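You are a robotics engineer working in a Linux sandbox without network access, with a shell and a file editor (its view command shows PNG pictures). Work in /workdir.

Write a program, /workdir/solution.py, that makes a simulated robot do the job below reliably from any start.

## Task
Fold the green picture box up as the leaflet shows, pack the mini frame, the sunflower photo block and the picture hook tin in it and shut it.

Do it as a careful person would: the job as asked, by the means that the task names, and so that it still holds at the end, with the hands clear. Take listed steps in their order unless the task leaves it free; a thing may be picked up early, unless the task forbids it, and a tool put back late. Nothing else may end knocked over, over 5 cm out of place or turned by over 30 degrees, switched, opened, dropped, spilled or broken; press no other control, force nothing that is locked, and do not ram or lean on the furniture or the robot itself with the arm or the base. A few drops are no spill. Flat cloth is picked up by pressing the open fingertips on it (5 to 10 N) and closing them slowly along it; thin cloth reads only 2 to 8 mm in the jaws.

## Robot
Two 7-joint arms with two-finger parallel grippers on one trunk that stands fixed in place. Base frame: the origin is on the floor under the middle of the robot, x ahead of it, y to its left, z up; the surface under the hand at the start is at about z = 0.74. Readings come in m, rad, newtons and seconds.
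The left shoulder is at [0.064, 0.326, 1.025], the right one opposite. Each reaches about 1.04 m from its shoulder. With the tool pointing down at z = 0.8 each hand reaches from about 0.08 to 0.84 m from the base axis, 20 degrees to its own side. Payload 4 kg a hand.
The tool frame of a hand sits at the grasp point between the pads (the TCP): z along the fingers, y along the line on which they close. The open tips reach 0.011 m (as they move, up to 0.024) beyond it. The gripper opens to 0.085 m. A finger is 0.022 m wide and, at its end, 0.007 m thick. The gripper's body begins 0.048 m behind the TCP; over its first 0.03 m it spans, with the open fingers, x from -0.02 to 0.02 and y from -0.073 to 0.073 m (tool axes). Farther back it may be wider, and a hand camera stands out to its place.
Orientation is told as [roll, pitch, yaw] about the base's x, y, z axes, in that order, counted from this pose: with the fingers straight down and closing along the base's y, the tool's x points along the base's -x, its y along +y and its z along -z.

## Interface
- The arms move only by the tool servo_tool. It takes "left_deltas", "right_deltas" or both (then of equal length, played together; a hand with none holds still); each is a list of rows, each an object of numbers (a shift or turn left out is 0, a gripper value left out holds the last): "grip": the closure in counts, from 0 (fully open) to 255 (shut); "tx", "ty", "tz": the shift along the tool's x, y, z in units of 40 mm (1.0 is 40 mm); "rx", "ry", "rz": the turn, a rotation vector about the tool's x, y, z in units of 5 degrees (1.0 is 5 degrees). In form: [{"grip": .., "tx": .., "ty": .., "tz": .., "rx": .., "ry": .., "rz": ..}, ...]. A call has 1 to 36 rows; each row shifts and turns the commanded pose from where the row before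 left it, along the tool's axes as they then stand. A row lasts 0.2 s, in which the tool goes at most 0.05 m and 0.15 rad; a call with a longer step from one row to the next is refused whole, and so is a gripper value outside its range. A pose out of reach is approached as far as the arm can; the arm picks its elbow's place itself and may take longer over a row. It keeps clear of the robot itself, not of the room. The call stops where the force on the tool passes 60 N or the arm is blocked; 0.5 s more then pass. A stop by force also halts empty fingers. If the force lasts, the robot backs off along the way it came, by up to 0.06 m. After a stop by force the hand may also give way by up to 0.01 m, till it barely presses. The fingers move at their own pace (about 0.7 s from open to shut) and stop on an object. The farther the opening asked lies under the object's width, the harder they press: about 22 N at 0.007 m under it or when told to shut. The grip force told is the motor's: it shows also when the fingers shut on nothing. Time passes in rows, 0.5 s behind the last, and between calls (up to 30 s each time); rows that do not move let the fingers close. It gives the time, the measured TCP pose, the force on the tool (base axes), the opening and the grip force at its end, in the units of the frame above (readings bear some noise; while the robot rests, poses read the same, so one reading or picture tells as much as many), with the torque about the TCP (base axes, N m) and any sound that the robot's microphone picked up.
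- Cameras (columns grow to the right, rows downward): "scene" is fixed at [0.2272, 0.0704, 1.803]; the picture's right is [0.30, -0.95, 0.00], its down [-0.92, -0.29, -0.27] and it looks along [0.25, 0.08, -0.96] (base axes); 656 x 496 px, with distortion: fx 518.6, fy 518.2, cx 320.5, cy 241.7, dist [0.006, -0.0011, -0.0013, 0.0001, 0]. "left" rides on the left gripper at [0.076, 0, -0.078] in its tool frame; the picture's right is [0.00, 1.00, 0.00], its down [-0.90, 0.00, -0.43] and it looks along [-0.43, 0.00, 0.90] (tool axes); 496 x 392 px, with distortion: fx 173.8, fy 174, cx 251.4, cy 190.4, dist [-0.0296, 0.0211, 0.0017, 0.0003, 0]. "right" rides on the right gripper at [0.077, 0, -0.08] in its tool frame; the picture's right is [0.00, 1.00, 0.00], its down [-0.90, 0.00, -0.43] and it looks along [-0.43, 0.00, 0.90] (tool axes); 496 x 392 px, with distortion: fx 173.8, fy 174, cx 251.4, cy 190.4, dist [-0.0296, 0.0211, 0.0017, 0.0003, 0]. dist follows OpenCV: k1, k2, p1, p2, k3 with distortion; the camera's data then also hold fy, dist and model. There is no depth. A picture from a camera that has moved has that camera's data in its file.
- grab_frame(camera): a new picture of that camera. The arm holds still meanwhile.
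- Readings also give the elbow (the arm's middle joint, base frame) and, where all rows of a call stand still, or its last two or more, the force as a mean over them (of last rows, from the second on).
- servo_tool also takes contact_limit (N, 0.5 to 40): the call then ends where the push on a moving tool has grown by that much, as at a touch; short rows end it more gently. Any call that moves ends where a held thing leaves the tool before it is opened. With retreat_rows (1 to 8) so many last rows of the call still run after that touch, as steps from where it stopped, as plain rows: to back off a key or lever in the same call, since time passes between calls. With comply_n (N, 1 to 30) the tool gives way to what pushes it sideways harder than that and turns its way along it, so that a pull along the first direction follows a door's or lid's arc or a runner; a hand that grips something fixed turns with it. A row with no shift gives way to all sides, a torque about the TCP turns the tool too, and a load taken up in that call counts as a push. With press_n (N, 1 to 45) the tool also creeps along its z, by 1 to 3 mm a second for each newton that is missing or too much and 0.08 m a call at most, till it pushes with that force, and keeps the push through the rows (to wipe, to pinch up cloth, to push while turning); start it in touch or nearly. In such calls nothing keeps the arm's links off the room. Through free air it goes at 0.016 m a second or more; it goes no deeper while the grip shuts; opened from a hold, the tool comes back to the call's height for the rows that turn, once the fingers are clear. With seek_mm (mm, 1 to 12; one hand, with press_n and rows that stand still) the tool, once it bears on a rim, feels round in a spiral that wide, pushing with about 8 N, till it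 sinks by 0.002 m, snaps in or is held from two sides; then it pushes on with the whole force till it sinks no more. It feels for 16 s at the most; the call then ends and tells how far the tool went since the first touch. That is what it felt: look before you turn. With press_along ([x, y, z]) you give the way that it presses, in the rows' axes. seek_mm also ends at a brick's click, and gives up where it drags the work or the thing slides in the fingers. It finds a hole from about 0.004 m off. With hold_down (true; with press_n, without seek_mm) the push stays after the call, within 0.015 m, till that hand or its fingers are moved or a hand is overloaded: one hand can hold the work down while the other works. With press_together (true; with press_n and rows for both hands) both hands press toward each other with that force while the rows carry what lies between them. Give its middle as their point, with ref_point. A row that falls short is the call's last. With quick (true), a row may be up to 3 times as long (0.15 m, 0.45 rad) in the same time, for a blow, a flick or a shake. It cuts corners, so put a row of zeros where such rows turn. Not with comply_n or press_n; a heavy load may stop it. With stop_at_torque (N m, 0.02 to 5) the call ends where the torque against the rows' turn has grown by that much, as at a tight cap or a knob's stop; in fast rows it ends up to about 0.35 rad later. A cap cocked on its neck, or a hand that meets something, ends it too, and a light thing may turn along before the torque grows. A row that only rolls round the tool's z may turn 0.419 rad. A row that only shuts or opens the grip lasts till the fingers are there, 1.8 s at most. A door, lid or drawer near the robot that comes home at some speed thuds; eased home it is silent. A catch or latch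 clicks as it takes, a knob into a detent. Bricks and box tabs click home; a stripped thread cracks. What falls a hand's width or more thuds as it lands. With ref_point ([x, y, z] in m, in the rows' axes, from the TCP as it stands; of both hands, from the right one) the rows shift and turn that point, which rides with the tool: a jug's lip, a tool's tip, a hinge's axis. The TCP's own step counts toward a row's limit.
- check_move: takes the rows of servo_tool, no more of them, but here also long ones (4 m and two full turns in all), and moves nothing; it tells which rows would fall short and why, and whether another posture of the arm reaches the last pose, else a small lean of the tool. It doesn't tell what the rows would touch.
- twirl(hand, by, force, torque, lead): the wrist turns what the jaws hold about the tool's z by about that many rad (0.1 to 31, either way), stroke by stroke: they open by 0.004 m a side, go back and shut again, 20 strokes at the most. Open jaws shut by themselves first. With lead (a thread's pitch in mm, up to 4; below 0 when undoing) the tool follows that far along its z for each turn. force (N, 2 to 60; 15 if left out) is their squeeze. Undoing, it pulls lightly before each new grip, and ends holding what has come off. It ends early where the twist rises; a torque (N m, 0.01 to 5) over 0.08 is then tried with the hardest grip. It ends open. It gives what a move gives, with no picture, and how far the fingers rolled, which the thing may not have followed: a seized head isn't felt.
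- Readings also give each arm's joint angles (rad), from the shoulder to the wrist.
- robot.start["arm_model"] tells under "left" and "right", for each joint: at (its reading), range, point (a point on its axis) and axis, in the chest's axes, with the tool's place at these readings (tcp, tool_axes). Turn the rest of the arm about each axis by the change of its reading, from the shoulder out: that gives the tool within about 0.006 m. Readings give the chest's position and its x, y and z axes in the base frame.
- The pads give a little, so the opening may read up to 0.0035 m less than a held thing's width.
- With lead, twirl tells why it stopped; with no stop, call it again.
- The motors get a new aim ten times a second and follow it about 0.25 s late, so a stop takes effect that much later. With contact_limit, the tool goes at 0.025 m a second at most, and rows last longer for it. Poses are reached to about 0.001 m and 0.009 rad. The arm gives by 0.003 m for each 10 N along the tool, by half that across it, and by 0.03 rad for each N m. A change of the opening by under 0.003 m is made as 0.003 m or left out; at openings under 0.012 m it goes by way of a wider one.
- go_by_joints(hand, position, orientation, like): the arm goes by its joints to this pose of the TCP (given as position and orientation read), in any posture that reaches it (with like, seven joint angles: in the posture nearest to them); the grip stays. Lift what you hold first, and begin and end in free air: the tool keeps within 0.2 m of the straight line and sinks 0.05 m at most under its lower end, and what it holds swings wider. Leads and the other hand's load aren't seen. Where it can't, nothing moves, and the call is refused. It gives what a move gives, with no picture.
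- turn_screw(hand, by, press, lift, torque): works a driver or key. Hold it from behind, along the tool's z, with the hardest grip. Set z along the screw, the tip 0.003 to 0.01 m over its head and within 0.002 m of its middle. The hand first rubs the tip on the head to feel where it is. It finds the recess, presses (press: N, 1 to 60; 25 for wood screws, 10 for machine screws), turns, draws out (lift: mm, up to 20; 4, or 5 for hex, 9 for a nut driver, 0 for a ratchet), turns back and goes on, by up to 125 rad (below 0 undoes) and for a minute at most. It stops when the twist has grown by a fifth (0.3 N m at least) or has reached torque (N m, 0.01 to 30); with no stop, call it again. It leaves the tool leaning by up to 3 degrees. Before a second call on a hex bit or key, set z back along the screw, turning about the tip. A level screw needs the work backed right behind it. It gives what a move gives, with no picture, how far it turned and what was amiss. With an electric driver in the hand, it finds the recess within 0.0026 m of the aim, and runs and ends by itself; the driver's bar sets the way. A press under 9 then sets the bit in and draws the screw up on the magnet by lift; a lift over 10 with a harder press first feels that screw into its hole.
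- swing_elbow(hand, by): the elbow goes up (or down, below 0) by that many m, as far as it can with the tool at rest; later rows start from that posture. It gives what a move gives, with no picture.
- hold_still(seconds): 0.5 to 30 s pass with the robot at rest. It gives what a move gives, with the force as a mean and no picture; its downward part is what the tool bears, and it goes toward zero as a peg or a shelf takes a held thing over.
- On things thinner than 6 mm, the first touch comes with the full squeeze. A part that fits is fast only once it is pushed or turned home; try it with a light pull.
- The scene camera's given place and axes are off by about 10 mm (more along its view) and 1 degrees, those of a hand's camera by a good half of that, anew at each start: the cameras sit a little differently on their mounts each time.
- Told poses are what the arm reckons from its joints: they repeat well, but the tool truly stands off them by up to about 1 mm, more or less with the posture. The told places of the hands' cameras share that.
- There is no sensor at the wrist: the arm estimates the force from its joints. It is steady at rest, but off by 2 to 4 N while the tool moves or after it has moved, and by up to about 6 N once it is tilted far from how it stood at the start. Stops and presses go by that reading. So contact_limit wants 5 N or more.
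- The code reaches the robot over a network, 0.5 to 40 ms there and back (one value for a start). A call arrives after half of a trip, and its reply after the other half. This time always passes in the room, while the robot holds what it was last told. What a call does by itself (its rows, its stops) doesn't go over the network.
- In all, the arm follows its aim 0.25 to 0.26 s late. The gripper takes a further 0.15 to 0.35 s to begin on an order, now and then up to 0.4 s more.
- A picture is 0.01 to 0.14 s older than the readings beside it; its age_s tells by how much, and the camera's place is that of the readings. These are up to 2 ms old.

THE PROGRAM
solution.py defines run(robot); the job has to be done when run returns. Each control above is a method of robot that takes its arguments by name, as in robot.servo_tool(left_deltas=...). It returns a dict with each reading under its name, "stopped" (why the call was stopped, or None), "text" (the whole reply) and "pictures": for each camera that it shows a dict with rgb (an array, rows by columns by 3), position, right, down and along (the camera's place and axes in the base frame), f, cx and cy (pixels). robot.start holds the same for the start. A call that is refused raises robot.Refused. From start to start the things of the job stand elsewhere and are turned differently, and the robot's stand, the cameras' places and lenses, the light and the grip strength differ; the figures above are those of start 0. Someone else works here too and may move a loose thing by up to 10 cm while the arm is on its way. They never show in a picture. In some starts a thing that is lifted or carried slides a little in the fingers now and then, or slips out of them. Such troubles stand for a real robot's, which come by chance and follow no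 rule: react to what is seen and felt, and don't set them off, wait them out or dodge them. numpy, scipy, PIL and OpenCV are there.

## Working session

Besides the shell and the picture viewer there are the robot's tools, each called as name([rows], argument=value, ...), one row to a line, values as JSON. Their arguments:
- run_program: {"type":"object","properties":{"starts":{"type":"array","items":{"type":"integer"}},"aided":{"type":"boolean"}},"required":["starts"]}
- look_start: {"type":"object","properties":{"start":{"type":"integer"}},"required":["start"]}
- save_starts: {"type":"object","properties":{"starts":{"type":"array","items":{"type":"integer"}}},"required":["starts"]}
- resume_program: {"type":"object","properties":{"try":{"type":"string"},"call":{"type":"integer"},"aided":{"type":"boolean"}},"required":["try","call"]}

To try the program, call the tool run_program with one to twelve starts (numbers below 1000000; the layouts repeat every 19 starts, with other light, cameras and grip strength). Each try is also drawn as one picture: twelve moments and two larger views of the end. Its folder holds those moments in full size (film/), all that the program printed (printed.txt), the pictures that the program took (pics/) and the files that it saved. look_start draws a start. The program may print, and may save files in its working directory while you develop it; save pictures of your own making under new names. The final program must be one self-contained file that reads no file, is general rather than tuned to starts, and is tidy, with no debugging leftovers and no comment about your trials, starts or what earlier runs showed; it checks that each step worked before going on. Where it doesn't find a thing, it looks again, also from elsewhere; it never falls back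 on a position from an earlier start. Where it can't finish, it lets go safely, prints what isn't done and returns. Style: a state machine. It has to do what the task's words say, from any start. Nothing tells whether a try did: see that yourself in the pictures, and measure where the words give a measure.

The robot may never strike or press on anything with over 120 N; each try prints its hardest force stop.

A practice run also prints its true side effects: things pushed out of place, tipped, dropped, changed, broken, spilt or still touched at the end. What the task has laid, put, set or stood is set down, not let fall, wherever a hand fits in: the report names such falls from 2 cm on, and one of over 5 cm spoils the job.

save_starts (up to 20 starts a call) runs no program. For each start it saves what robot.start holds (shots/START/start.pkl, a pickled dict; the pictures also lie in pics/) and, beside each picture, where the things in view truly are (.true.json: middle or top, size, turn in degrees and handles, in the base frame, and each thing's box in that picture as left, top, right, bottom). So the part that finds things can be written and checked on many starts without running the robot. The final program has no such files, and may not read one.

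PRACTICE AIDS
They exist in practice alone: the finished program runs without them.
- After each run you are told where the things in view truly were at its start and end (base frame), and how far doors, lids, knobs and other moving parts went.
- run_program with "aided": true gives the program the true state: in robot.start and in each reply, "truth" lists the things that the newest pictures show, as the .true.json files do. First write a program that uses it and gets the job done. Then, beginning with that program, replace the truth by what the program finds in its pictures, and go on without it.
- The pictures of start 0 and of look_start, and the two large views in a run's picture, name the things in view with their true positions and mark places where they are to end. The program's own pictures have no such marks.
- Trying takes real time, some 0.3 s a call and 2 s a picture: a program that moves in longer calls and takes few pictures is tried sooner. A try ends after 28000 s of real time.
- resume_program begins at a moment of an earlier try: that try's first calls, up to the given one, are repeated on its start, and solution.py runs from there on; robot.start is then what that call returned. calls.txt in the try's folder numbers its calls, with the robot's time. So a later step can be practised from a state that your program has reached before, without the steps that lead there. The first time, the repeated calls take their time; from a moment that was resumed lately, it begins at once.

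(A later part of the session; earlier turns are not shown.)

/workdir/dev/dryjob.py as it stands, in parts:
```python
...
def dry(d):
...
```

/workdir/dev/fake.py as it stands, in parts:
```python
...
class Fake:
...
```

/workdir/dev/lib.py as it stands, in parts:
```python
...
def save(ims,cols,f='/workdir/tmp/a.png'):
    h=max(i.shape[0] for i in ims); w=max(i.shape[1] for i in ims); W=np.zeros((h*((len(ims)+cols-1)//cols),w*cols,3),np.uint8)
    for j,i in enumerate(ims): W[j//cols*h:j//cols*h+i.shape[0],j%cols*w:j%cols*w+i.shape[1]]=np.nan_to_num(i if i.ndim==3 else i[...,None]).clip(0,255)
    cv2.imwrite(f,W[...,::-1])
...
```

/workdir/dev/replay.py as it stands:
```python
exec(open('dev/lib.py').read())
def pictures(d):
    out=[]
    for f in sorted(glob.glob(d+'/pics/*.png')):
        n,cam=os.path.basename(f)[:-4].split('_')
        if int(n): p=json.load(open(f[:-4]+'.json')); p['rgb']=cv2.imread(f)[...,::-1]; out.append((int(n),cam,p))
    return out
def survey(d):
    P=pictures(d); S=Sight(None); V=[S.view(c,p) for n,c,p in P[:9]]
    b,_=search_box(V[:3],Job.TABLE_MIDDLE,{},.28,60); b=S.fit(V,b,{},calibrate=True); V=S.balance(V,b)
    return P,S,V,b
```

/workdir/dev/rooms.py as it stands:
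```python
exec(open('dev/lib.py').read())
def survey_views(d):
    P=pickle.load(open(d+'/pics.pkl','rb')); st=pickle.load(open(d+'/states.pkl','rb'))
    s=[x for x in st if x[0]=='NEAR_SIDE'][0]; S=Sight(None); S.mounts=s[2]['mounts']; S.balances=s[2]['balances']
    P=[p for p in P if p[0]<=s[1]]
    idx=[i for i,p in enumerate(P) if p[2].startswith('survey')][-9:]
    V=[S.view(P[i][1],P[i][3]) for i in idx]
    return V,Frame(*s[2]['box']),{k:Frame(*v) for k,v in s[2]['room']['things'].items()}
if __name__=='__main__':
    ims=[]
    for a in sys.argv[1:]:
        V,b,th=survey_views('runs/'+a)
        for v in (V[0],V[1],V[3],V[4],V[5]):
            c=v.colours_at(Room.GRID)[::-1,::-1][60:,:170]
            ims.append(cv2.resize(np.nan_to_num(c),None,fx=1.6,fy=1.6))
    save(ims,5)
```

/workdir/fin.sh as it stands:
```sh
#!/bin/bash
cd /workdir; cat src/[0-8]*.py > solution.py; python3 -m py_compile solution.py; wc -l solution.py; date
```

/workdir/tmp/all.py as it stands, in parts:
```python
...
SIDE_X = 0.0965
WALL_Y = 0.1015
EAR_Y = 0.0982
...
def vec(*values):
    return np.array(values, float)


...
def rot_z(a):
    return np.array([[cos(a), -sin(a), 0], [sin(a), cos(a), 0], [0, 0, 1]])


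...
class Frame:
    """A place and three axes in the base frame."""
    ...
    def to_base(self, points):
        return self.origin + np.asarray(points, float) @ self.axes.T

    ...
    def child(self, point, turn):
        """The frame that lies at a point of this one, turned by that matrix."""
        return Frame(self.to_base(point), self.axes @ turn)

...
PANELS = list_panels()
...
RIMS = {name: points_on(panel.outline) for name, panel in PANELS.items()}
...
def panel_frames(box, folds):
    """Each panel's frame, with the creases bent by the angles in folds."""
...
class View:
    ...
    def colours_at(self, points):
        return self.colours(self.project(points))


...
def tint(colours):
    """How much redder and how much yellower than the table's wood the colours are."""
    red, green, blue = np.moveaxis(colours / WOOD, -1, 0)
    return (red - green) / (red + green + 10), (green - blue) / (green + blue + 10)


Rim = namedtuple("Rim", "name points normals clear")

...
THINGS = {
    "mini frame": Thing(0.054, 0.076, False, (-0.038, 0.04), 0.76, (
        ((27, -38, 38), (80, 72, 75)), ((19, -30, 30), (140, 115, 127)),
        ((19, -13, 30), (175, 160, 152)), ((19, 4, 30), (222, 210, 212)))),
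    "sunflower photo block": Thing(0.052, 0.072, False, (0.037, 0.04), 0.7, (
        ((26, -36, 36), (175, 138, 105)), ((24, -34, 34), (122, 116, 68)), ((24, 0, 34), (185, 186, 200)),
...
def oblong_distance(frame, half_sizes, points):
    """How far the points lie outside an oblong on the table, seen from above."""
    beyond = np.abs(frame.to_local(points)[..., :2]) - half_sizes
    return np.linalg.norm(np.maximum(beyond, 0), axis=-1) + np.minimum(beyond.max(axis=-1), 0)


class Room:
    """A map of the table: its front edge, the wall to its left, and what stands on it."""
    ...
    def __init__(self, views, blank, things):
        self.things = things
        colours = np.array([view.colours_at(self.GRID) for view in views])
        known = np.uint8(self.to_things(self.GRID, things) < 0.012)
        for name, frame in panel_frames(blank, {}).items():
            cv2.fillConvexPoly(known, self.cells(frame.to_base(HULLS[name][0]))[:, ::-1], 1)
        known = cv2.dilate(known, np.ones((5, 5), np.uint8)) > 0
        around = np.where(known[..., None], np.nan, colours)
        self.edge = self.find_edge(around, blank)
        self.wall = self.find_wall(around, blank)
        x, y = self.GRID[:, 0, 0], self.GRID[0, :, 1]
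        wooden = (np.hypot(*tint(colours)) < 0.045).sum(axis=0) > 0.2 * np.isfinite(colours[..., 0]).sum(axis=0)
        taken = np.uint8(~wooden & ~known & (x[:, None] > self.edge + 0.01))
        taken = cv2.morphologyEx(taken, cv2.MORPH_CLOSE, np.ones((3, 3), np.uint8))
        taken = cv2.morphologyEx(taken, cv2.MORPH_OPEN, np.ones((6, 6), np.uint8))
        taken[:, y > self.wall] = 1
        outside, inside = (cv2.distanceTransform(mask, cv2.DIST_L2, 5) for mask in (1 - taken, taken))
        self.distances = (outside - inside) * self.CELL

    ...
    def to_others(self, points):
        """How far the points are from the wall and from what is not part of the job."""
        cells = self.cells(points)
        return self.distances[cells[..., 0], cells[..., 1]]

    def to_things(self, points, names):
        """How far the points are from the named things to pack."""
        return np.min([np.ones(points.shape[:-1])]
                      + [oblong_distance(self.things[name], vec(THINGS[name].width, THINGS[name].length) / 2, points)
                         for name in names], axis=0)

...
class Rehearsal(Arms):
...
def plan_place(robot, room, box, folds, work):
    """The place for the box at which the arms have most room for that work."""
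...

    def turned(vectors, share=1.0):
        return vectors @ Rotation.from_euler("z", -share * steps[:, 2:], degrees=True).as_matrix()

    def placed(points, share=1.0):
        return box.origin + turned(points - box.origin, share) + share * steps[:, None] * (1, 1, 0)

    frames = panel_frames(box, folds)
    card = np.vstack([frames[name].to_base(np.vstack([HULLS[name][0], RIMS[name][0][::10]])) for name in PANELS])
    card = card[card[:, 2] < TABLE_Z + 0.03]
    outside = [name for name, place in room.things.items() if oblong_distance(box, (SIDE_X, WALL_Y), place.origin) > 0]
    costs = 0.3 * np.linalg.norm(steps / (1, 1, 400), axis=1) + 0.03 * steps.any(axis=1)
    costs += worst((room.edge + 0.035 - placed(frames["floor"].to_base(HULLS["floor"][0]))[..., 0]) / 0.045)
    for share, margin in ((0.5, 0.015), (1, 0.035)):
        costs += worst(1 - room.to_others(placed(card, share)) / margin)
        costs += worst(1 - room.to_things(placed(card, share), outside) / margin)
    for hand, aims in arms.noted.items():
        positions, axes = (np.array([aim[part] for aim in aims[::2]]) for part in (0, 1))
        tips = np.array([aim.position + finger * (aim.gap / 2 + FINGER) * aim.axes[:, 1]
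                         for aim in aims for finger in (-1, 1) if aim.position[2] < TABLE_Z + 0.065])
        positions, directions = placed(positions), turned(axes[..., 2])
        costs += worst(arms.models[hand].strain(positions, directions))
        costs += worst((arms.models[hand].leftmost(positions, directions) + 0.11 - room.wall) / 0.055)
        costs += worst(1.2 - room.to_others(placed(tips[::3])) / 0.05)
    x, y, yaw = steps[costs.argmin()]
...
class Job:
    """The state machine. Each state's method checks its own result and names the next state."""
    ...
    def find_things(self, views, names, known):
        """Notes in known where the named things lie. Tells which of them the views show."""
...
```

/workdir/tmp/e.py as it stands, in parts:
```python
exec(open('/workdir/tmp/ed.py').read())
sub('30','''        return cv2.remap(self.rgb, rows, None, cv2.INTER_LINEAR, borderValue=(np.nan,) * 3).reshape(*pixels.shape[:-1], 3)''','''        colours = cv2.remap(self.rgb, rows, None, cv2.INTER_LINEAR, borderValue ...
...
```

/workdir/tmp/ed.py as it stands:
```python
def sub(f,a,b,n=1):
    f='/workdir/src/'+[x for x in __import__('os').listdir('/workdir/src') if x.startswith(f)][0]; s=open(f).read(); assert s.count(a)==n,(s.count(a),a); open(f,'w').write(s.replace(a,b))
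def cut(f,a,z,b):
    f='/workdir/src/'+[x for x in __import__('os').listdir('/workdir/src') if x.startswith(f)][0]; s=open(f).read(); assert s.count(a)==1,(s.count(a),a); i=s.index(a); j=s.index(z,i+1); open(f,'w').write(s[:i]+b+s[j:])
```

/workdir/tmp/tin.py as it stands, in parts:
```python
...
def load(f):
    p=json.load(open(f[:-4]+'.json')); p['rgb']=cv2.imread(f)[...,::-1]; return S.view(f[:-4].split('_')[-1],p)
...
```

```bash
cd /workdir && cat > tmp/r126.py <<'E'
exec(open('dev/replay.py').read()); sys.path.insert(0,'dev'); from fake import Fake
P,S,V,b=survey('runs/063_start126'); th={}
Job.find_things(None,V[:3:2],THINGS,th); room=Room(V,b,th); print(room.edge,room.wall,b.origin,b.yaw)
f=Fake(pickle.load(open('shots/12/start.pkl','rb')))
T=[]; _w=worst
def worst(s): r=_w(s); T.append(r); return r
folds=dict.fromkeys(PANELS,0); folds['near side']=86
p=plan_place(f,room,b,folds,tray_work); print(p.origin,p.yaw)
steps = np.array(list(product(np.arange(-10, 9) * 0.012, np.arange(-14, 6) * 0.015, range(-42, 22, 3)))); steps = steps[np.abs(b.yaw + steps[:, 2]) < 24]
T=np.array(T); A=steps+np.r_[b.origin[:2],b.yaw]
for q in (np.r_[p.origin[:2],p.yaw],(.538,.24,-16)):
    i=np.abs((A-q)/(1,1,400)).sum(1).argmin(); print(A[i],T[:,i])
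c=np.nan_to_num(np.nanmedian([v.colours_at(Room.GRID) for v in V[:3]],axis=0)); c0=c.copy(); c[room.distances<=0]=c[room.distances<=0]*.4+(0,0,150)
save([cv2.resize(np.nan_to_num(i)[::-1,::-1],None,fx=.9,fy=.9) for i in [c]+[v.colours_at(Room.GRID) for v in V]],4)
E
OMP_NUM_THREADS=1 OPENBLAS_NUM_THREADS=1 python3 tmp/r126.py 2>&1 | grep -v -i "warn\|nanmedian"
```

```text
0.40000000000000024 0.6920000000000012 [0.6  0.22 0.74] 25.585560976350884
[0.5  0.18 0.74] 1.5855609763508816
[0.5  0.18 1.59] [0.22 0.   0.   0.5  0.98 0.   0.   0.   0.   0.   0.  ]
[  0.54   0.24 -16.41] [  0.02 202.37   0.   110.06   0.04   0.     0.     0.     0.     0.     0.  ]
```

View /workdir/tmp/a.png

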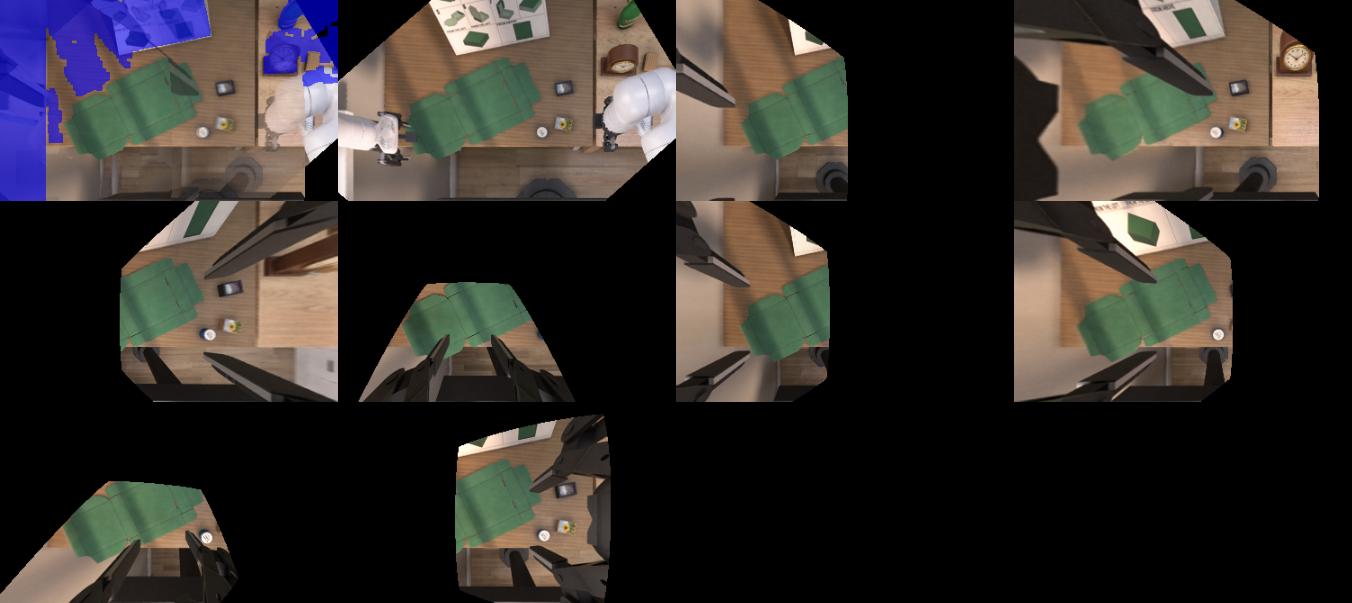

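```bash
cd /workdir && export OMP_NUM_THREADS=1 OPENBLAS_NUM_THREADS=1 && cat > tmp/cache.py <<'E'
exec(open('dev/replay.py').read())
exec(open('dev/rooms.py').read().split("if __name__")[0].split('\n',1)[1])
os.makedirs('tmp/sv',exist_ok=True)
for d in sorted(glob.glob('runs/05[6-9]*')+glob.glob('runs/06[2-9]*'))[int(sys.argv[1])::2]:
    n=int(d.split('start')[1]); f=f'tmp/sv/{n}.pkl'
    if os.path.exists(f): continue
    try:
        if os.path.exists(d+'/states.pkl'): V,b,th=survey_views(d)
        else: P,S,V,b=survey(d); th={}; Job.find_things(None,V[:3:2],THINGS,th)
    except Exception as e: print(d,e); continue
    if len(th)<3: print(d,list(th))
    pickle.dump((V,b,th),open(f,'wb'))
E
(python3 tmp/cache.py 0 & python3 tmp/cache.py 1; wait); ls tmp/sv | wc -l
cat > tmp/tints.py <<'E'
exec(open('dev/replay.py').read())
im=np.zeros((500,1000,3),np.uint8); im2=im.copy()
def dots(im,t,v,col):
    ok=np.isfinite(t[0]); a,b_,v=t[0][ok],t[1][ok],v[ok]
    for X,Y,o in ((a,b_,0),(a+b_,np.log(v)/5,500)):
        x=(250+X*900).clip(0,499).astype(int)+o; y=(250-Y*900).clip(0,499).astype(int); im[y,x,col]=np.minimum(im[y,x,col].astype(int)+45,255)
for f in glob.glob('tmp/sv/*.pkl'):
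    n=int(os.path.basename(f)[:-4]); V,b,th=pickle.load(open(f,'rb')); r=Room(V,b,th); T={}
    for g in glob.glob(f"shots/{n%19}/pics/*.true.json"): T.update({t['name']:t for t in json.load(open(g))['things']})
    G=Room.GRID; C=np.array([cv2.blur(v.colours_at(G),(3,3)) for v in V]); ring=np.nanmedian(C[:,(np.abs(oblong_distance(b.child((0,.09,0),np.eye(3)),(.15,.31),G)-.02)<.01)&(G[...,0]>r.edge)].mean(-1),axis=1)
    t=np.array(tint(C)); v=C.mean(-1)/ring[:,None,None]; h=np.nan_to_num(np.hypot(*t),nan=9); k=np.take_along_axis(np.argsort(h,0),(0.2*(h<9).sum(0)).astype(int)[None],0)
    t=np.array([np.take_along_axis(x,k,0)[0] for x in t]); v=np.take_along_axis(v,k,0)[0]
    L=T.get('green picture box leaflet'); K=T.get('mantel clock')
    if not L or not K: continue
    dl=oblong_distance(Frame(L['centre'],rot_z(L['yaw'])),np.array(L['size'][:2])/2,G); dk=oblong_distance(Frame(K['centre'],rot_z(K['yaw'])),np.array(K['size'][:2])/2,G)
    free=(dl>.02)&(G[...,0]<L['centre'][0]-.05)&(G[...,0]>r.edge+.02)&(G[...,1]<r.wall-.03)&(G[...,1]>r.wall-.9)&(oblong_distance(b.child((0,.09,0),np.eye(3)),(.15,.31),G)>.02)&(r.to_things(G,th)>.03)
    for m,c in ((free,1),(dl<-.01,2),(dk<0,0)): dots(im,t[:,m],v[m],c)
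for x in range(-2,3):
    for o in (0,500): cv2.line(im,(250+o+90*x,0),(250+o+90*x,499),(70,70,70))
    cv2.line(im,(0,250+90*x),(999,250+90*x),(70,70,70))
cv2.circle(im,(250,250),40,(255,255,255)); save([im],1)
E
python3 tmp/tints.py 2>&1 | grep -v -i "warn\|nanmedian"
```

```text
runs/057_start21 ['mini frame', 'sunflower photo block']
runs/057_start29 list index out of range
51
```

View /workdir/tmp/a.png

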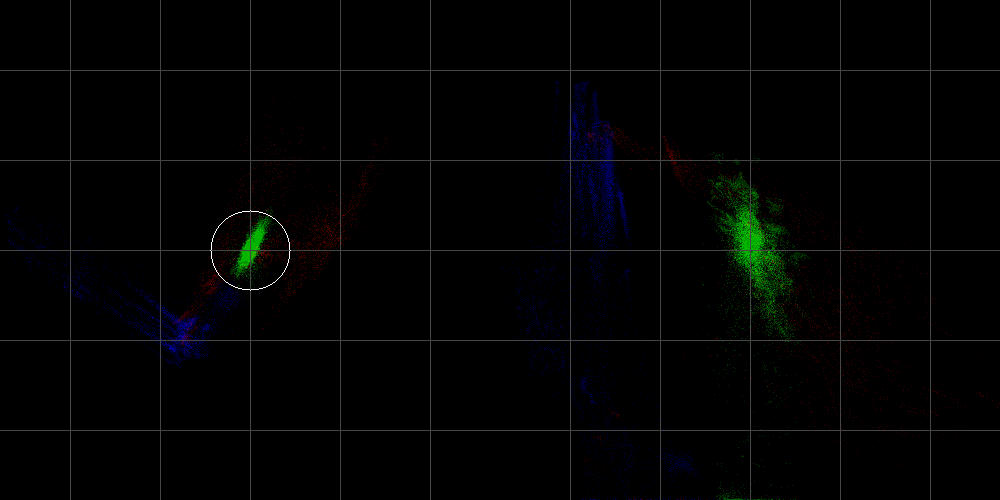

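```bash
cd /workdir && export OMP_NUM_THREADS=1 OPENBLAS_NUM_THREADS=1 && python3 - <<'E'
exec(open('/workdir/tmp/ed.py').read())
sub('30','''Rim = namedtuple(''','''def is_wooden(colours):
    """Whether the colours are the table's, from cool shade to warm sunlight."""
    redder, yellower = tint(colours)
    return (np.abs(redder - yellower / 2) < 0.03) & (np.abs(yellower - 0.035) < 0.08)


Rim = namedtuple(''')
sub('35','''(np.hypot(*tint(colours)) < 0.045).sum(axis=0)''','''is_wooden(colours).sum(axis=0)''')
E
cat > tmp/maps.py <<'E'
exec(open('dev/replay.py').read())
ims=[]
for n in sorted((int(os.path.basename(f)[:-4]) for f in glob.glob('tmp/sv/*.pkl')),key=lambda n:(n%19,n)):
    if n<int((sys.argv[1:] or [0])[0]): continue
    V,b,th=pickle.load(open(f'tmp/sv/{n}.pkl','rb')); r=Room(V,b,th)
    c=np.nan_to_num(np.nanmedian([v.colours_at(Room.GRID) for v in V[:3]],axis=0)); c[r.distances<=0]=c[r.distances<=0]*.4+(0,0,150)
    c=np.ascontiguousarray(cv2.resize(c[::-1,::-1][:200,30:],None,fx=.58,fy=.58)); cv2.putText(c,str(n),(2,110),0,.45,(255,255,0)); ims.append(c)
save(ims,7)
E
python3 tmp/maps.py 2>&1 | grep -v -i "warn\|nanmedian"
```

```text
(no output)
```

View /workdir/tmp/a.png

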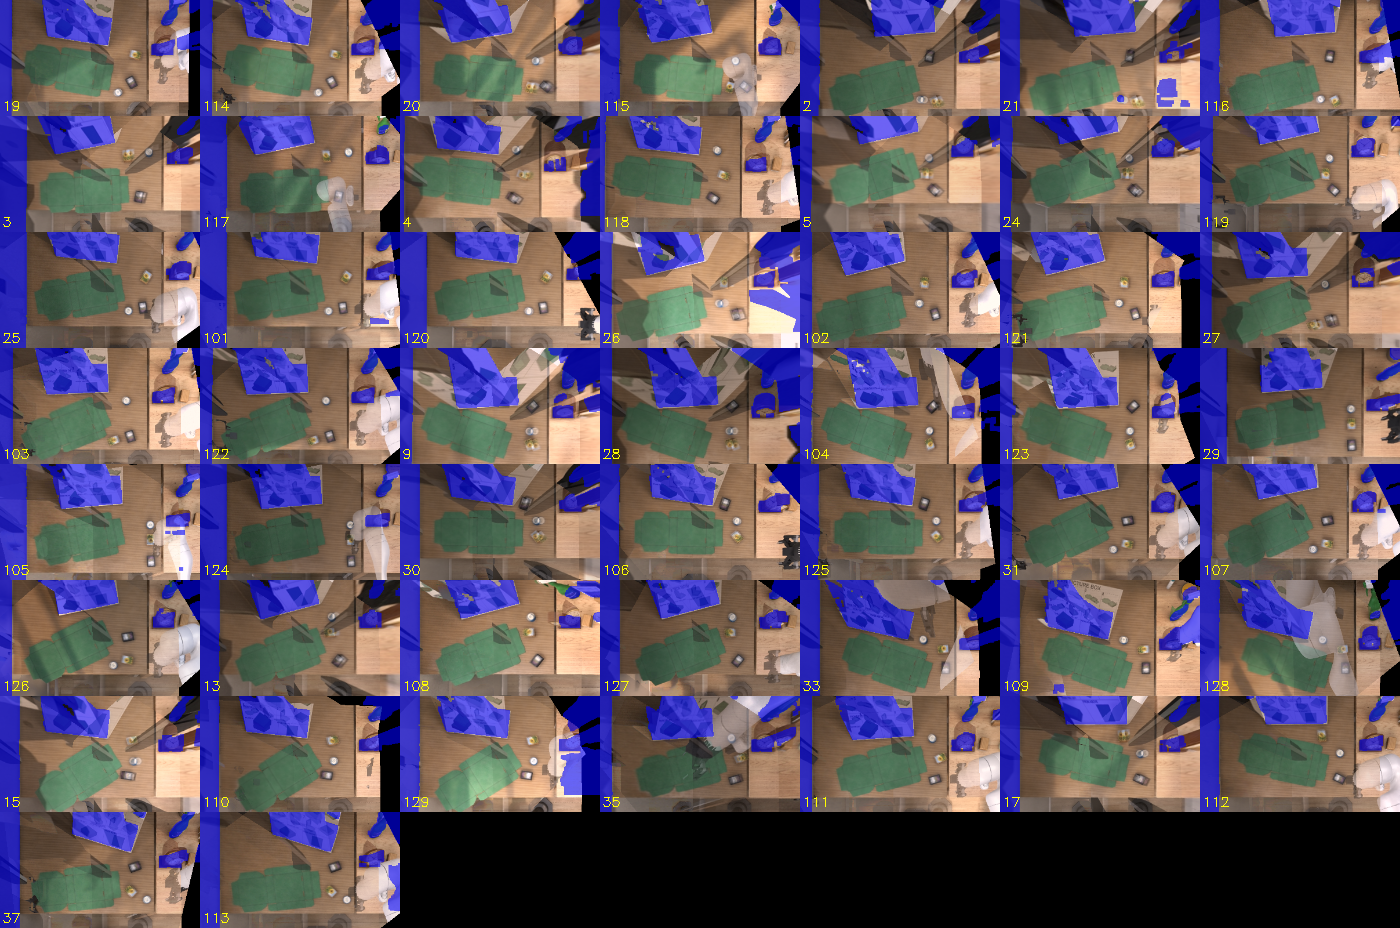

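```bash
cd /workdir && export OMP_NUM_THREADS=1 OPENBLAS_NUM_THREADS=1 && python3 - <<'E'
exec(open('/workdir/tmp/ed.py').read())
sub('55','''RIMS[name][0][::10]''','''RIMS[name][0][::4]''')
sub('55','''    for share, margin in ((0.5, 0.015), (1, 0.035)):
        costs += worst(1 - room.to_others(placed(card, share)) / margin)
        costs += worst(1 - room.to_things(placed(card, share), outside) / margin)
''','''    for share, margin in ((0.25, 0.012), (0.5, 0.012), (0.75, 0.012), (1, 0.035)):
        on_its_way = placed(card, share)
        costs += worst(1 - room.to_others(on_its_way) / margin)
        costs += worst(1 - room.to_things(on_its_way, outside) / margin)
''')
E
cat > tmp/d3.py <<'E'
import sys
exec(open('dev/dryjob.py').read().split("if __name__")[0])
def calibrated(d):
    V,b,th=pickle.load(open(f"tmp/sv/{d.split('start')[1]}.pkl",'rb')); return None,b,V,None
_pp=plan_place; NOTE=[]
def plan_place(robot,room,box,folds,work):
    t=time.process_time(); p=_pp(robot,room,box,folds,work); t=time.process_time()-t
    out=[n for n,q in room.things.items() if oblong_distance(box,(SIDE_X,WALL_Y),q.origin)>0]; a=o=1
    g=vec(-SIDE_X,.06,0) if work is tray_work else vec(0,-EAR_Y,0)
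    for s in np.linspace(0,1,15):
        A=box.axes@rot_z(s*(p.yaw-box.yaw)); B=Frame(box.to_base(g)*(1-s)+s*p.to_base(g)-A@g,A); fr=panel_frames(B,folds)
        c=np.vstack([fr[n].to_base(RIMS[n][0]) for n in PANELS]); c=c[c[:,2]<.77]; a=min(a,room.to_things(c,out).min()); o=min(o,room.to_others(c).min())
    NOTE.append(f'{min(a,o,.099)*1000:.0f}{"t" if a<o else "o"}'); NOTE.append(t); return p
for n in sorted((int(os.path.basename(f)[:-4]) for f in glob.glob('tmp/sv/*.pkl') if len(os.path.basename(f))>6),key=lambda n:(n%19,n))[int(sys.argv[1])::2]:
    NOTE.clear(); dry(f'runs/start{n}'); print(' clear',*NOTE[::2],f'cpu {max(NOTE[1::2]):.1f}',flush=True)
E
(python3 tmp/d3.py 0 > tmp/o1.txt & python3 tmp/d3.py 1 > tmp/o2.txt; wait); cat tmp/o1.txt tmp/o2.txt | grep -v "folded, packed" | paste - - | sed 's/roll_front<inner_wall.r.arms=-0.00[0-9]//; s/\s\+/ /g' | sort
```

```text
start101 0.40 0.59 (0.626,0.141,10) (0.578,0.156,-11) (0.518,0.096,-2) (0.530,0.066,-2) 637s bend_wing-1<wing-1.l.j6=0.086 clear 20t 40o 99o cpu 3.7
start102 0.35 0.70 (0.502,0.270,13) (0.490,0.240,1) (0.502,0.210,-5) (0.502,0.180,-11) 641s press_tabs_home<inner_wall.l.j4=0.076 clear 28o 64o 99o cpu 4.4
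start103 0.35 0.69 (0.521,0.239,22) (0.497,0.269,-8) (0.497,0.194,-8) (0.497,0.179,-14) 640s press_tabs_home<inner_wall.l.j4=0.099 clear 7t 24o 99o cpu 4.0
start104 0.25 0.70 (0.441,0.237,-19) (0.441,0.162,-7) (0.477,0.132,2) 632s pry_side-1<side-1.l.j4=0.069 catch_edge<pry_side-1.l.j4=0.063 press_tabs_home<inner_wall.l.j4=0.019 clear 14o 36o 68o cpu 2.5
start105 0.30 0.60 (0.545,0.140,11) (0.533,0.140,5) (0.497,0.095,-7) (0.497,0.080,-10) 638s clear 54o 60o 99o cpu 3.8
start106 0.40 0.64 (0.577,0.145,-1) (0.565,0.145,-7) (0.529,0.145,-1) (0.529,0.115,-1) 637s clear 43t 84o 99o cpu 3.9
start107 0.40 0.70 (0.599,0.226,26) (0.539,0.256,-13) (0.527,0.211,2) (0.539,0.181,8) 644s clear 9t 40o 99o cpu 3.5
start108 0.40 0.64 (0.561,0.139,21) (0.537,0.154,-0) (0.537,0.109,-0) 631s clear 32t 96o 99o cpu 4.3
start109 0.25 0.64 (0.455,0.093,-18) (0.431,0.078,-15) 623s clear 23o 28o 99o cpu 2.1
start110 0.35 0.64 (0.531,0.164,32) (0.507,0.224,-1) (0.495,0.149,-10) (0.507,0.134,-16) 643s clear 11t 32o 99o cpu 3.0
start111 0.35 0.69 (0.565,0.128,14) (0.541,0.143,2) 634s bend_wing-1<wing-1.l.j6=0.098 clear 23t 78o 99o cpu 4.7
start112 0.35 0.64 (0.594,0.112,-11) (0.570,0.112,-11) (0.510,0.142,-5) (0.510,0.127,-11) 640s clear 14t 90t 99o cpu 3.3
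start113 0.35 0.64 (0.528,0.162,6) (0.516,0.162,3) (0.516,0.147,-3) (0.516,0.117,-6) 640s clear 24t 84o 99o cpu 4.6
start114 0.35 0.69 (0.553,0.217,-10) (0.529,0.202,2) (0.529,0.172,8) 628s clear 30t 66o 99o cpu 3.0
start115 0.35 0.65 (0.508,0.148,-6) (0.508,0.133,-9) 617s clear 26t 85o 99o cpu 3.1
start116 0.30 0.64 (0.461,0.180,14) (0.497,0.180,5) (0.509,0.150,-4) (0.509,0.120,-4) 638s clear 27t 71o 99o cpu 3.5
start117 0.40 0.60 (0.533,0.105,3) (0.521,0.105,-3) (0.533,0.075,-3) 625s clear 33t 92o 99o cpu 4.1
start118 0.35 0.74 (0.597,0.292,-8) (0.501,0.292,-20) (0.501,0.262,-5) (0.501,0.232,-14) 641s pry_side1<side1.l.arms=-0.005 roll_front<inner_wall.r.arms=-0.010 clear 26t 56o 99o cpu 2.6
start119 0.45 0.69 (0.647,0.175,17) (0.587,0.190,-13) (0.563,0.190,8) (0.587,0.175,8) 641s bend_wing-1<wing-1.l.j6=0.082 clear 10t 90o 99o cpu 3.6
start120 0.40 0.59 (0.626,0.140,10) (0.578,0.155,-11) (0.518,0.095,-2) (0.530,0.065,-2) 640s bend_wing-1<wing-1.l.j6=0.083 clear 19t 40o 99o cpu 4.4
start121 0.35 0.70 (0.504,0.269,13) (0.492,0.254,-2) (0.504,0.209,-5) (0.504,0.179,-11) 640s press_tabs_home<inner_wall.l.j4=0.075 clear 28o 48o 99o cpu 4.4
start122 0.35 0.69 (0.521,0.241,22) (0.497,0.271,-8) (0.497,0.211,-8) (0.497,0.181,-14) 641s press_tabs_home<inner_wall.l.j4=0.096 clear 8t 28o 99o cpu 3.9
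start123 0.25 0.69 (0.442,0.236,-19) (0.430,0.161,-7) (0.478,0.131,2) 633s pry_side-1<side-1.l.j4=0.072 catch_edge<pry_side-1.l.j4=0.066 fold_ear-1<ears-1.l.j4=0.082 press_tabs_home<inner_wall.l.j4=0.000 press_tabs_home<inner_wall.l.err=-0.005 clear 14o 36o 68o cpu 2.6
start124 0.30 0.59 (0.544,0.139,11) (0.532,0.139,5) (0.484,0.079,-10) 631s clear 52o 60o 99o cpu 4.4
start125 0.40 0.65 (0.576,0.146,-1) (0.564,0.146,-4) (0.528,0.161,-1) (0.528,0.131,-1) 636s clear 44o 92o 99o cpu 3.9
start126 0.40 0.69 (0.599,0.225,26) (0.539,0.255,-13) (0.527,0.210,-1) (0.527,0.165,-1) 644s clear 8t 44o 99o cpu 3.6
start127 0.40 0.64 (0.561,0.140,20) (0.537,0.155,-1) (0.525,0.140,-1) (0.537,0.110,-1) 640s clear 31t 96o 99o cpu 4.4
start128 0.25 0.64 (0.455,0.093,-18) (0.431,0.093,-15) 622s press_tabs_home<inner_wall.l.j4=0.091 clear 21o 62o 99o cpu 2.0
start129 0.35 0.65 (0.530,0.164,32) (0.506,0.224,-1) (0.506,0.149,-4) (0.506,0.134,-13) 647s clear 11t 28o 99o cpu 2.5
```

```bash
cd /workdir && ./fin.sh && cp solution.py tmp/v3.py && awk 'length>120' solution.py
```

```text
1723 solution.py
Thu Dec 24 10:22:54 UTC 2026
```

run_program(starts=[126,2007,2003,2010,2000,2004,2009,1997,2012,1996,2002,2008])

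```text
start 126: the program ran to its end; ended at 770 s after 335 calls; force stops 0; side effects: none; picture: runs/064_start126/film.png
truly, at the start (base frame, m): green picture box middle [0.598, 0.225, 0.741], turned 26.0 degrees; mini frame middle [0.654, -0.105, 0.748], turned 11.0 degrees; green picture box inside top [0.598, 0.226, 0.743], turned 26.0 degrees; sunflower photo block middle [0.495, -0.104, 0.748], turned -10.0 degrees; picture hook tin middle [0.459, -0.009, 0.748], turned 38.0 degrees; green picture box left back ear middle [0.432, 0.286, 0.741], turned to 0.0 degrees (shut 90.0, open 0.0); green picture box left side middle [0.487, 0.171, 0.741], turned to 0.0 degrees (shut 90.0, open 0.0); green picture box back wall middle [0.543, 0.34, 0.741], turned to -0.0 degrees (shut 90.0, open 0.0); green picture box left lid wing middle [0.386, 0.406, 0.741], turned to 0.0 degrees (shut 90.0, open 0.0); green picture box lid middle [0.49, 0.451, 0.741], turned to 0.0 degrees (shut 90.0, open 0.0); mantel clock middle [0.75, -0.345, 0.809], turned -90.0 degrees; green picture box left front ear middle [0.543, 0.057, 0.741], turned to -0.0 degrees (shut 90.0, open 0.0); green picture box right back ear middle [0.654, 0.393, 0.741], turned to 0.0 degrees (shut 90.0, open 0.0); green picture box right side middle [0.709, 0.278, 0.741], turned to 0.0 degrees (shut 90.0, open 0.0); green picture box front wall middle [0.654, 0.109, 0.741], turned to -0.0 degrees (shut 90.0, open 0.0); green picture box right lid wing middle [0.59, 0.503, 0.741], turned to 0.0 degrees (shut 90.0, open 0.0)
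truly, at the end (base frame, m): green picture box wall top middle [0.57, 0.085, 0.795], turned to 87.7 degrees (shut 90.0, open 0.0); green picture box lid middle [0.547, 0.187, 0.793], turned to 91.7 degrees (shut 90.0, open 0.0); green picture box front wall middle [0.57, 0.082, 0.768], turned to 89.5 degrees (shut 90.0, open 0.0); green picture box inner wall middle [0.569, 0.089, 0.769], turned to 91.6 degrees (shut 90.0, open 0.0); green picture box lid flap middle [0.568, 0.093, 0.769], turned to 88.4 degrees (shut 90.0, open 0.0); green picture box back wall middle [0.526, 0.281, 0.768], turned to 89.4 degrees (shut 90.0, open 0.0); green picture box right front ear middle [0.636, 0.1, 0.768], turned to 89.6 degrees (shut 90.0, open 0.0); green picture box right lid wing middle [0.636, 0.204, 0.772], turned to 93.2 degrees (shut 90.0, open 0.0); green picture box left lid wing middle [0.458, 0.164, 0.772], turned to 90.4 degrees (shut 90.0, open 0.0); green picture box right side middle [0.643, 0.203, 0.768], turned to 89.3 degrees (shut 90.0, open 0.0); green picture box left side middle [0.454, 0.16, 0.768], turned to 89.4 degrees (shut 90.0, open 0.0); green picture box leaflet middle [0.937, 0.183, 0.873], turned -78.0 degrees; mantel clock middle [0.75, -0.345, 0.809], turned -90.0 degrees
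truly, parts that move: green picture box left back ear turns from 90 (shut) to 0 (open) degrees: 0 at the start, -23 to 155.7 on the way, 90.2 at the end; green picture box left side turns from 90 (shut) to 0 (open) degrees: 0 at the start, 0 to 144.5 on the way, 89.4 at the end; green picture box back wall turns from 90 (shut) to 0 (open) degrees: -0 at the start, -0.2 to 90.5 on the way, 89.4 at the end; green picture box left lid wing turns from 90 (shut) to 0 (open) degrees: 0 at the start, -1.1 to 161.8 on the way, 90.4 at the end; green picture box lid turns from 90 (shut) to 0 (open) degrees: 0 at the start, -0.2 to 91.7 on the way, 91.7 at the end; green picture box left front ear turns from 90 (shut) to 0 (open) degrees: -0 at the start, -23 to 144.7 on the way, 89.6 at the end; green picture box right back ear turns from 90 (shut) to 0 (open) degrees: 0 at the start, -21.8 to 152.9 on the way, 89.6 at the end; green picture box right side turns from 90 (shut) to 0 (open) degrees: 0 at the start, 0 to 144.2 on the way, 89.3 at the end
The box is folded, packed and shut.

start 2007: the program ran to its end; ended at 798 s after 350 calls; force stops 0; side effects: none; picture: runs/064_start2007/film.png
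truly, at the start (base frame, m): green picture box middle [0.598, 0.225, 0.741], turned 26.0 degrees; mini frame middle [0.654, -0.106, 0.748], turned 11.0 degrees; green picture box inside top [0.598, 0.226, 0.743], turned 26.0 degrees; sunflower photo block middle [0.495, -0.104, 0.748], turned -10.0 degrees; picture hook tin middle [0.459, -0.01, 0.748], turned 38.0 degrees; green picture box left back ear middle [0.432, 0.286, 0.741], turned to 0.0 degrees (shut 90.0, open 0.0); green picture box left front ear middle [0.543, 0.056, 0.741], turned to -0.0 degrees (shut 90.0, open 0.0); green picture box back wall middle [0.543, 0.34, 0.741], turned to -0.0 degrees (shut 90.0, open 0.0); green picture box left side middle [0.487, 0.171, 0.741], turned to 0.0 degrees (shut 90.0, open 0.0); green picture box left lid wing middle [0.386, 0.405, 0.741], turned to 0.0 degrees (shut 90.0, open 0.0); green picture box lid middle [0.49, 0.451, 0.741], turned to 0.0 degrees (shut 90.0, open 0.0); green picture box inner wall middle [0.68, 0.056, 0.741], turned to -0.0 degrees (shut 90.0, open 0.0); mantel clock middle [0.75, -0.345, 0.809], turned -90.0 degrees; green picture box wall top middle [0.667, 0.082, 0.741], turned to -0.0 degrees (shut 90.0, open 0.0); green picture box front wall middle [0.654, 0.109, 0.741], turned to -0.0 degrees (shut 90.0, open 0.0); green picture box right back ear middle [0.654, 0.393, 0.741], turned to 0.0 degrees (shut 90.0, open 0.0)
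truly, at the end (base frame, m): green picture box wall top middle [0.531, 0.063, 0.795], turned to 88.1 degrees (shut 90.0, open 0.0); green picture box lid middle [0.529, 0.167, 0.792], turned to 92.6 degrees (shut 90.0, open 0.0); green picture box front wall middle [0.531, 0.059, 0.768], turned to 89.5 degrees (shut 90.0, open 0.0); green picture box inner wall middle [0.531, 0.066, 0.769], turned to 91.2 degrees (shut 90.0, open 0.0); green picture box lid flap middle [0.531, 0.07, 0.767], turned to 87.4 degrees (shut 90.0, open 0.0); green picture box back wall middle [0.526, 0.263, 0.768], turned to 89.1 degrees (shut 90.0, open 0.0); green picture box right front ear middle [0.599, 0.064, 0.768], turned to 89.6 degrees (shut 90.0, open 0.0); green picture box right lid wing middle [0.619, 0.166, 0.771], turned to 93.5 degrees (shut 90.0, open 0.0); green picture box left lid wing middle [0.438, 0.162, 0.771], turned to 93.5 degrees (shut 90.0, open 0.0); green picture box right side middle [0.626, 0.163, 0.768], turned to 89.5 degrees (shut 90.0, open 0.0); green picture box left side middle [0.432, 0.159, 0.768], turned to 89.5 degrees (shut 90.0, open 0.0); green picture box leaflet middle [0.937, 0.183, 0.873], turned -78.0 degrees; mantel clock middle [0.75, -0.345, 0.809], turned -90.0 degrees
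truly, parts that move: green picture box left back ear turns from 90 (shut) to 0 (open) degrees: 0 at the start, -25.2 to 154.5 on the way, 89.6 at the end; green picture box left front ear turns from 90 (shut) to 0 (open) degrees: -0 at the start, -25.3 to 145 on the way, 89.6 at the end; green picture box back wall turns from 90 (shut) to 0 (open) degrees: -0 at the start, -0.2 to 89.6 on the way, 89.1 at the end; green picture box left side turns from 90 (shut) to 0 (open) degrees: 0 at the start, 0 to 145.3 on the way, 89.5 at the end; green picture box left lid wing turns from 90 (shut) to 0 (open) degrees: 0 at the start, -0.5 to 158.8 on the way, 93.5 at the end; green picture box lid turns from 90 (shut) to 0 (open) degrees: 0 at the start, -0.2 to 92.6 on the way, 92.6 at the end; green picture box inner wall turns from 90 (shut) to 0 (open) degrees: -0 at the start, -0 to 118.6 on the way, 91.2 at the end; green picture box wall top turns from 90 (shut) to 0 (open) degrees: -0 at the start, -0 to 93.9 on the way, 88.1 at the end
Could not pick them up: the sunflower photo block is no longer there
The box is folded, packed and shut.

start 2003: the program ran to its end; ended at 762 s after 335 calls; force stops 0; side effects: none; picture: runs/064_start2003/film.png
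truly, at the start (base frame, m): green picture box middle [0.521, 0.24, 0.741], turned 22.0 degrees; mini frame middle [0.439, -0.12, 0.748], turned -73.0 degrees; green picture box inside top [0.521, 0.242, 0.743], turned 22.0 degrees; sunflower photo block middle [0.411, -0.007, 0.748], turned -160.0 degrees; picture hook tin middle [0.679, -0.094, 0.748], turned 25.0 degrees; green picture box back wall middle [0.474, 0.359, 0.741], turned to -0.0 degrees (shut 90.0, open 0.0); green picture box left back ear middle [0.36, 0.314, 0.741], turned to 0.0 degrees (shut 90.0, open 0.0); green picture box left front ear middle [0.454, 0.076, 0.741], turned to -0.0 degrees (shut 90.0, open 0.0); green picture box right back ear middle [0.589, 0.404, 0.741], turned to 0.0 degrees (shut 90.0, open 0.0); green picture box lid middle [0.429, 0.474, 0.741], turned to 0.0 degrees (shut 90.0, open 0.0); green picture box left side middle [0.407, 0.195, 0.741], turned to 0.0 degrees (shut 90.0, open 0.0); green picture box left lid wing middle [0.322, 0.436, 0.741], turned to 0.0 degrees (shut 90.0, open 0.0); green picture box right side middle [0.636, 0.286, 0.741], turned to 0.0 degrees (shut 90.0, open 0.0); green picture box inner wall middle [0.59, 0.066, 0.741], turned to -0.0 degrees (shut 90.0, open 0.0); green picture box right lid wing middle [0.532, 0.519, 0.741], turned to 0.0 degrees (shut 90.0, open 0.0); green picture box wall top middle [0.579, 0.093, 0.741], turned to -0.0 degrees (shut 90.0, open 0.0)
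truly, at the end (base frame, m): green picture box wall top middle [0.482, 0.089, 0.794], turned to 91.0 degrees (shut 90.0, open 0.0); green picture box lid middle [0.508, 0.191, 0.793], turned to 93.4 degrees (shut 90.0, open 0.0); green picture box front wall middle [0.481, 0.086, 0.768], turned to 89.5 degrees (shut 90.0, open 0.0); green picture box inner wall middle [0.483, 0.093, 0.768], turned to 88.3 degrees (shut 90.0, open 0.0); green picture box lid flap middle [0.484, 0.097, 0.769], turned to 86.4 degrees (shut 90.0, open 0.0); green picture box back wall middle [0.531, 0.284, 0.768], turned to 87.7 degrees (shut 90.0, open 0.0); green picture box right front ear middle [0.547, 0.073, 0.768], turned to 89.6 degrees (shut 90.0, open 0.0); green picture box right lid wing middle [0.596, 0.166, 0.771], turned to 89.0 degrees (shut 90.0, open 0.0); green picture box left lid wing middle [0.418, 0.211, 0.771], turned to 91.0 degrees (shut 90.0, open 0.0); green picture box right side middle [0.6, 0.161, 0.768], turned to 89.5 degrees (shut 90.0, open 0.0); green picture box left side middle [0.412, 0.208, 0.768], turned to 89.5 degrees (shut 90.0, open 0.0); green picture box leaflet middle [0.829, 0.242, 0.873], turned -88.0 degrees
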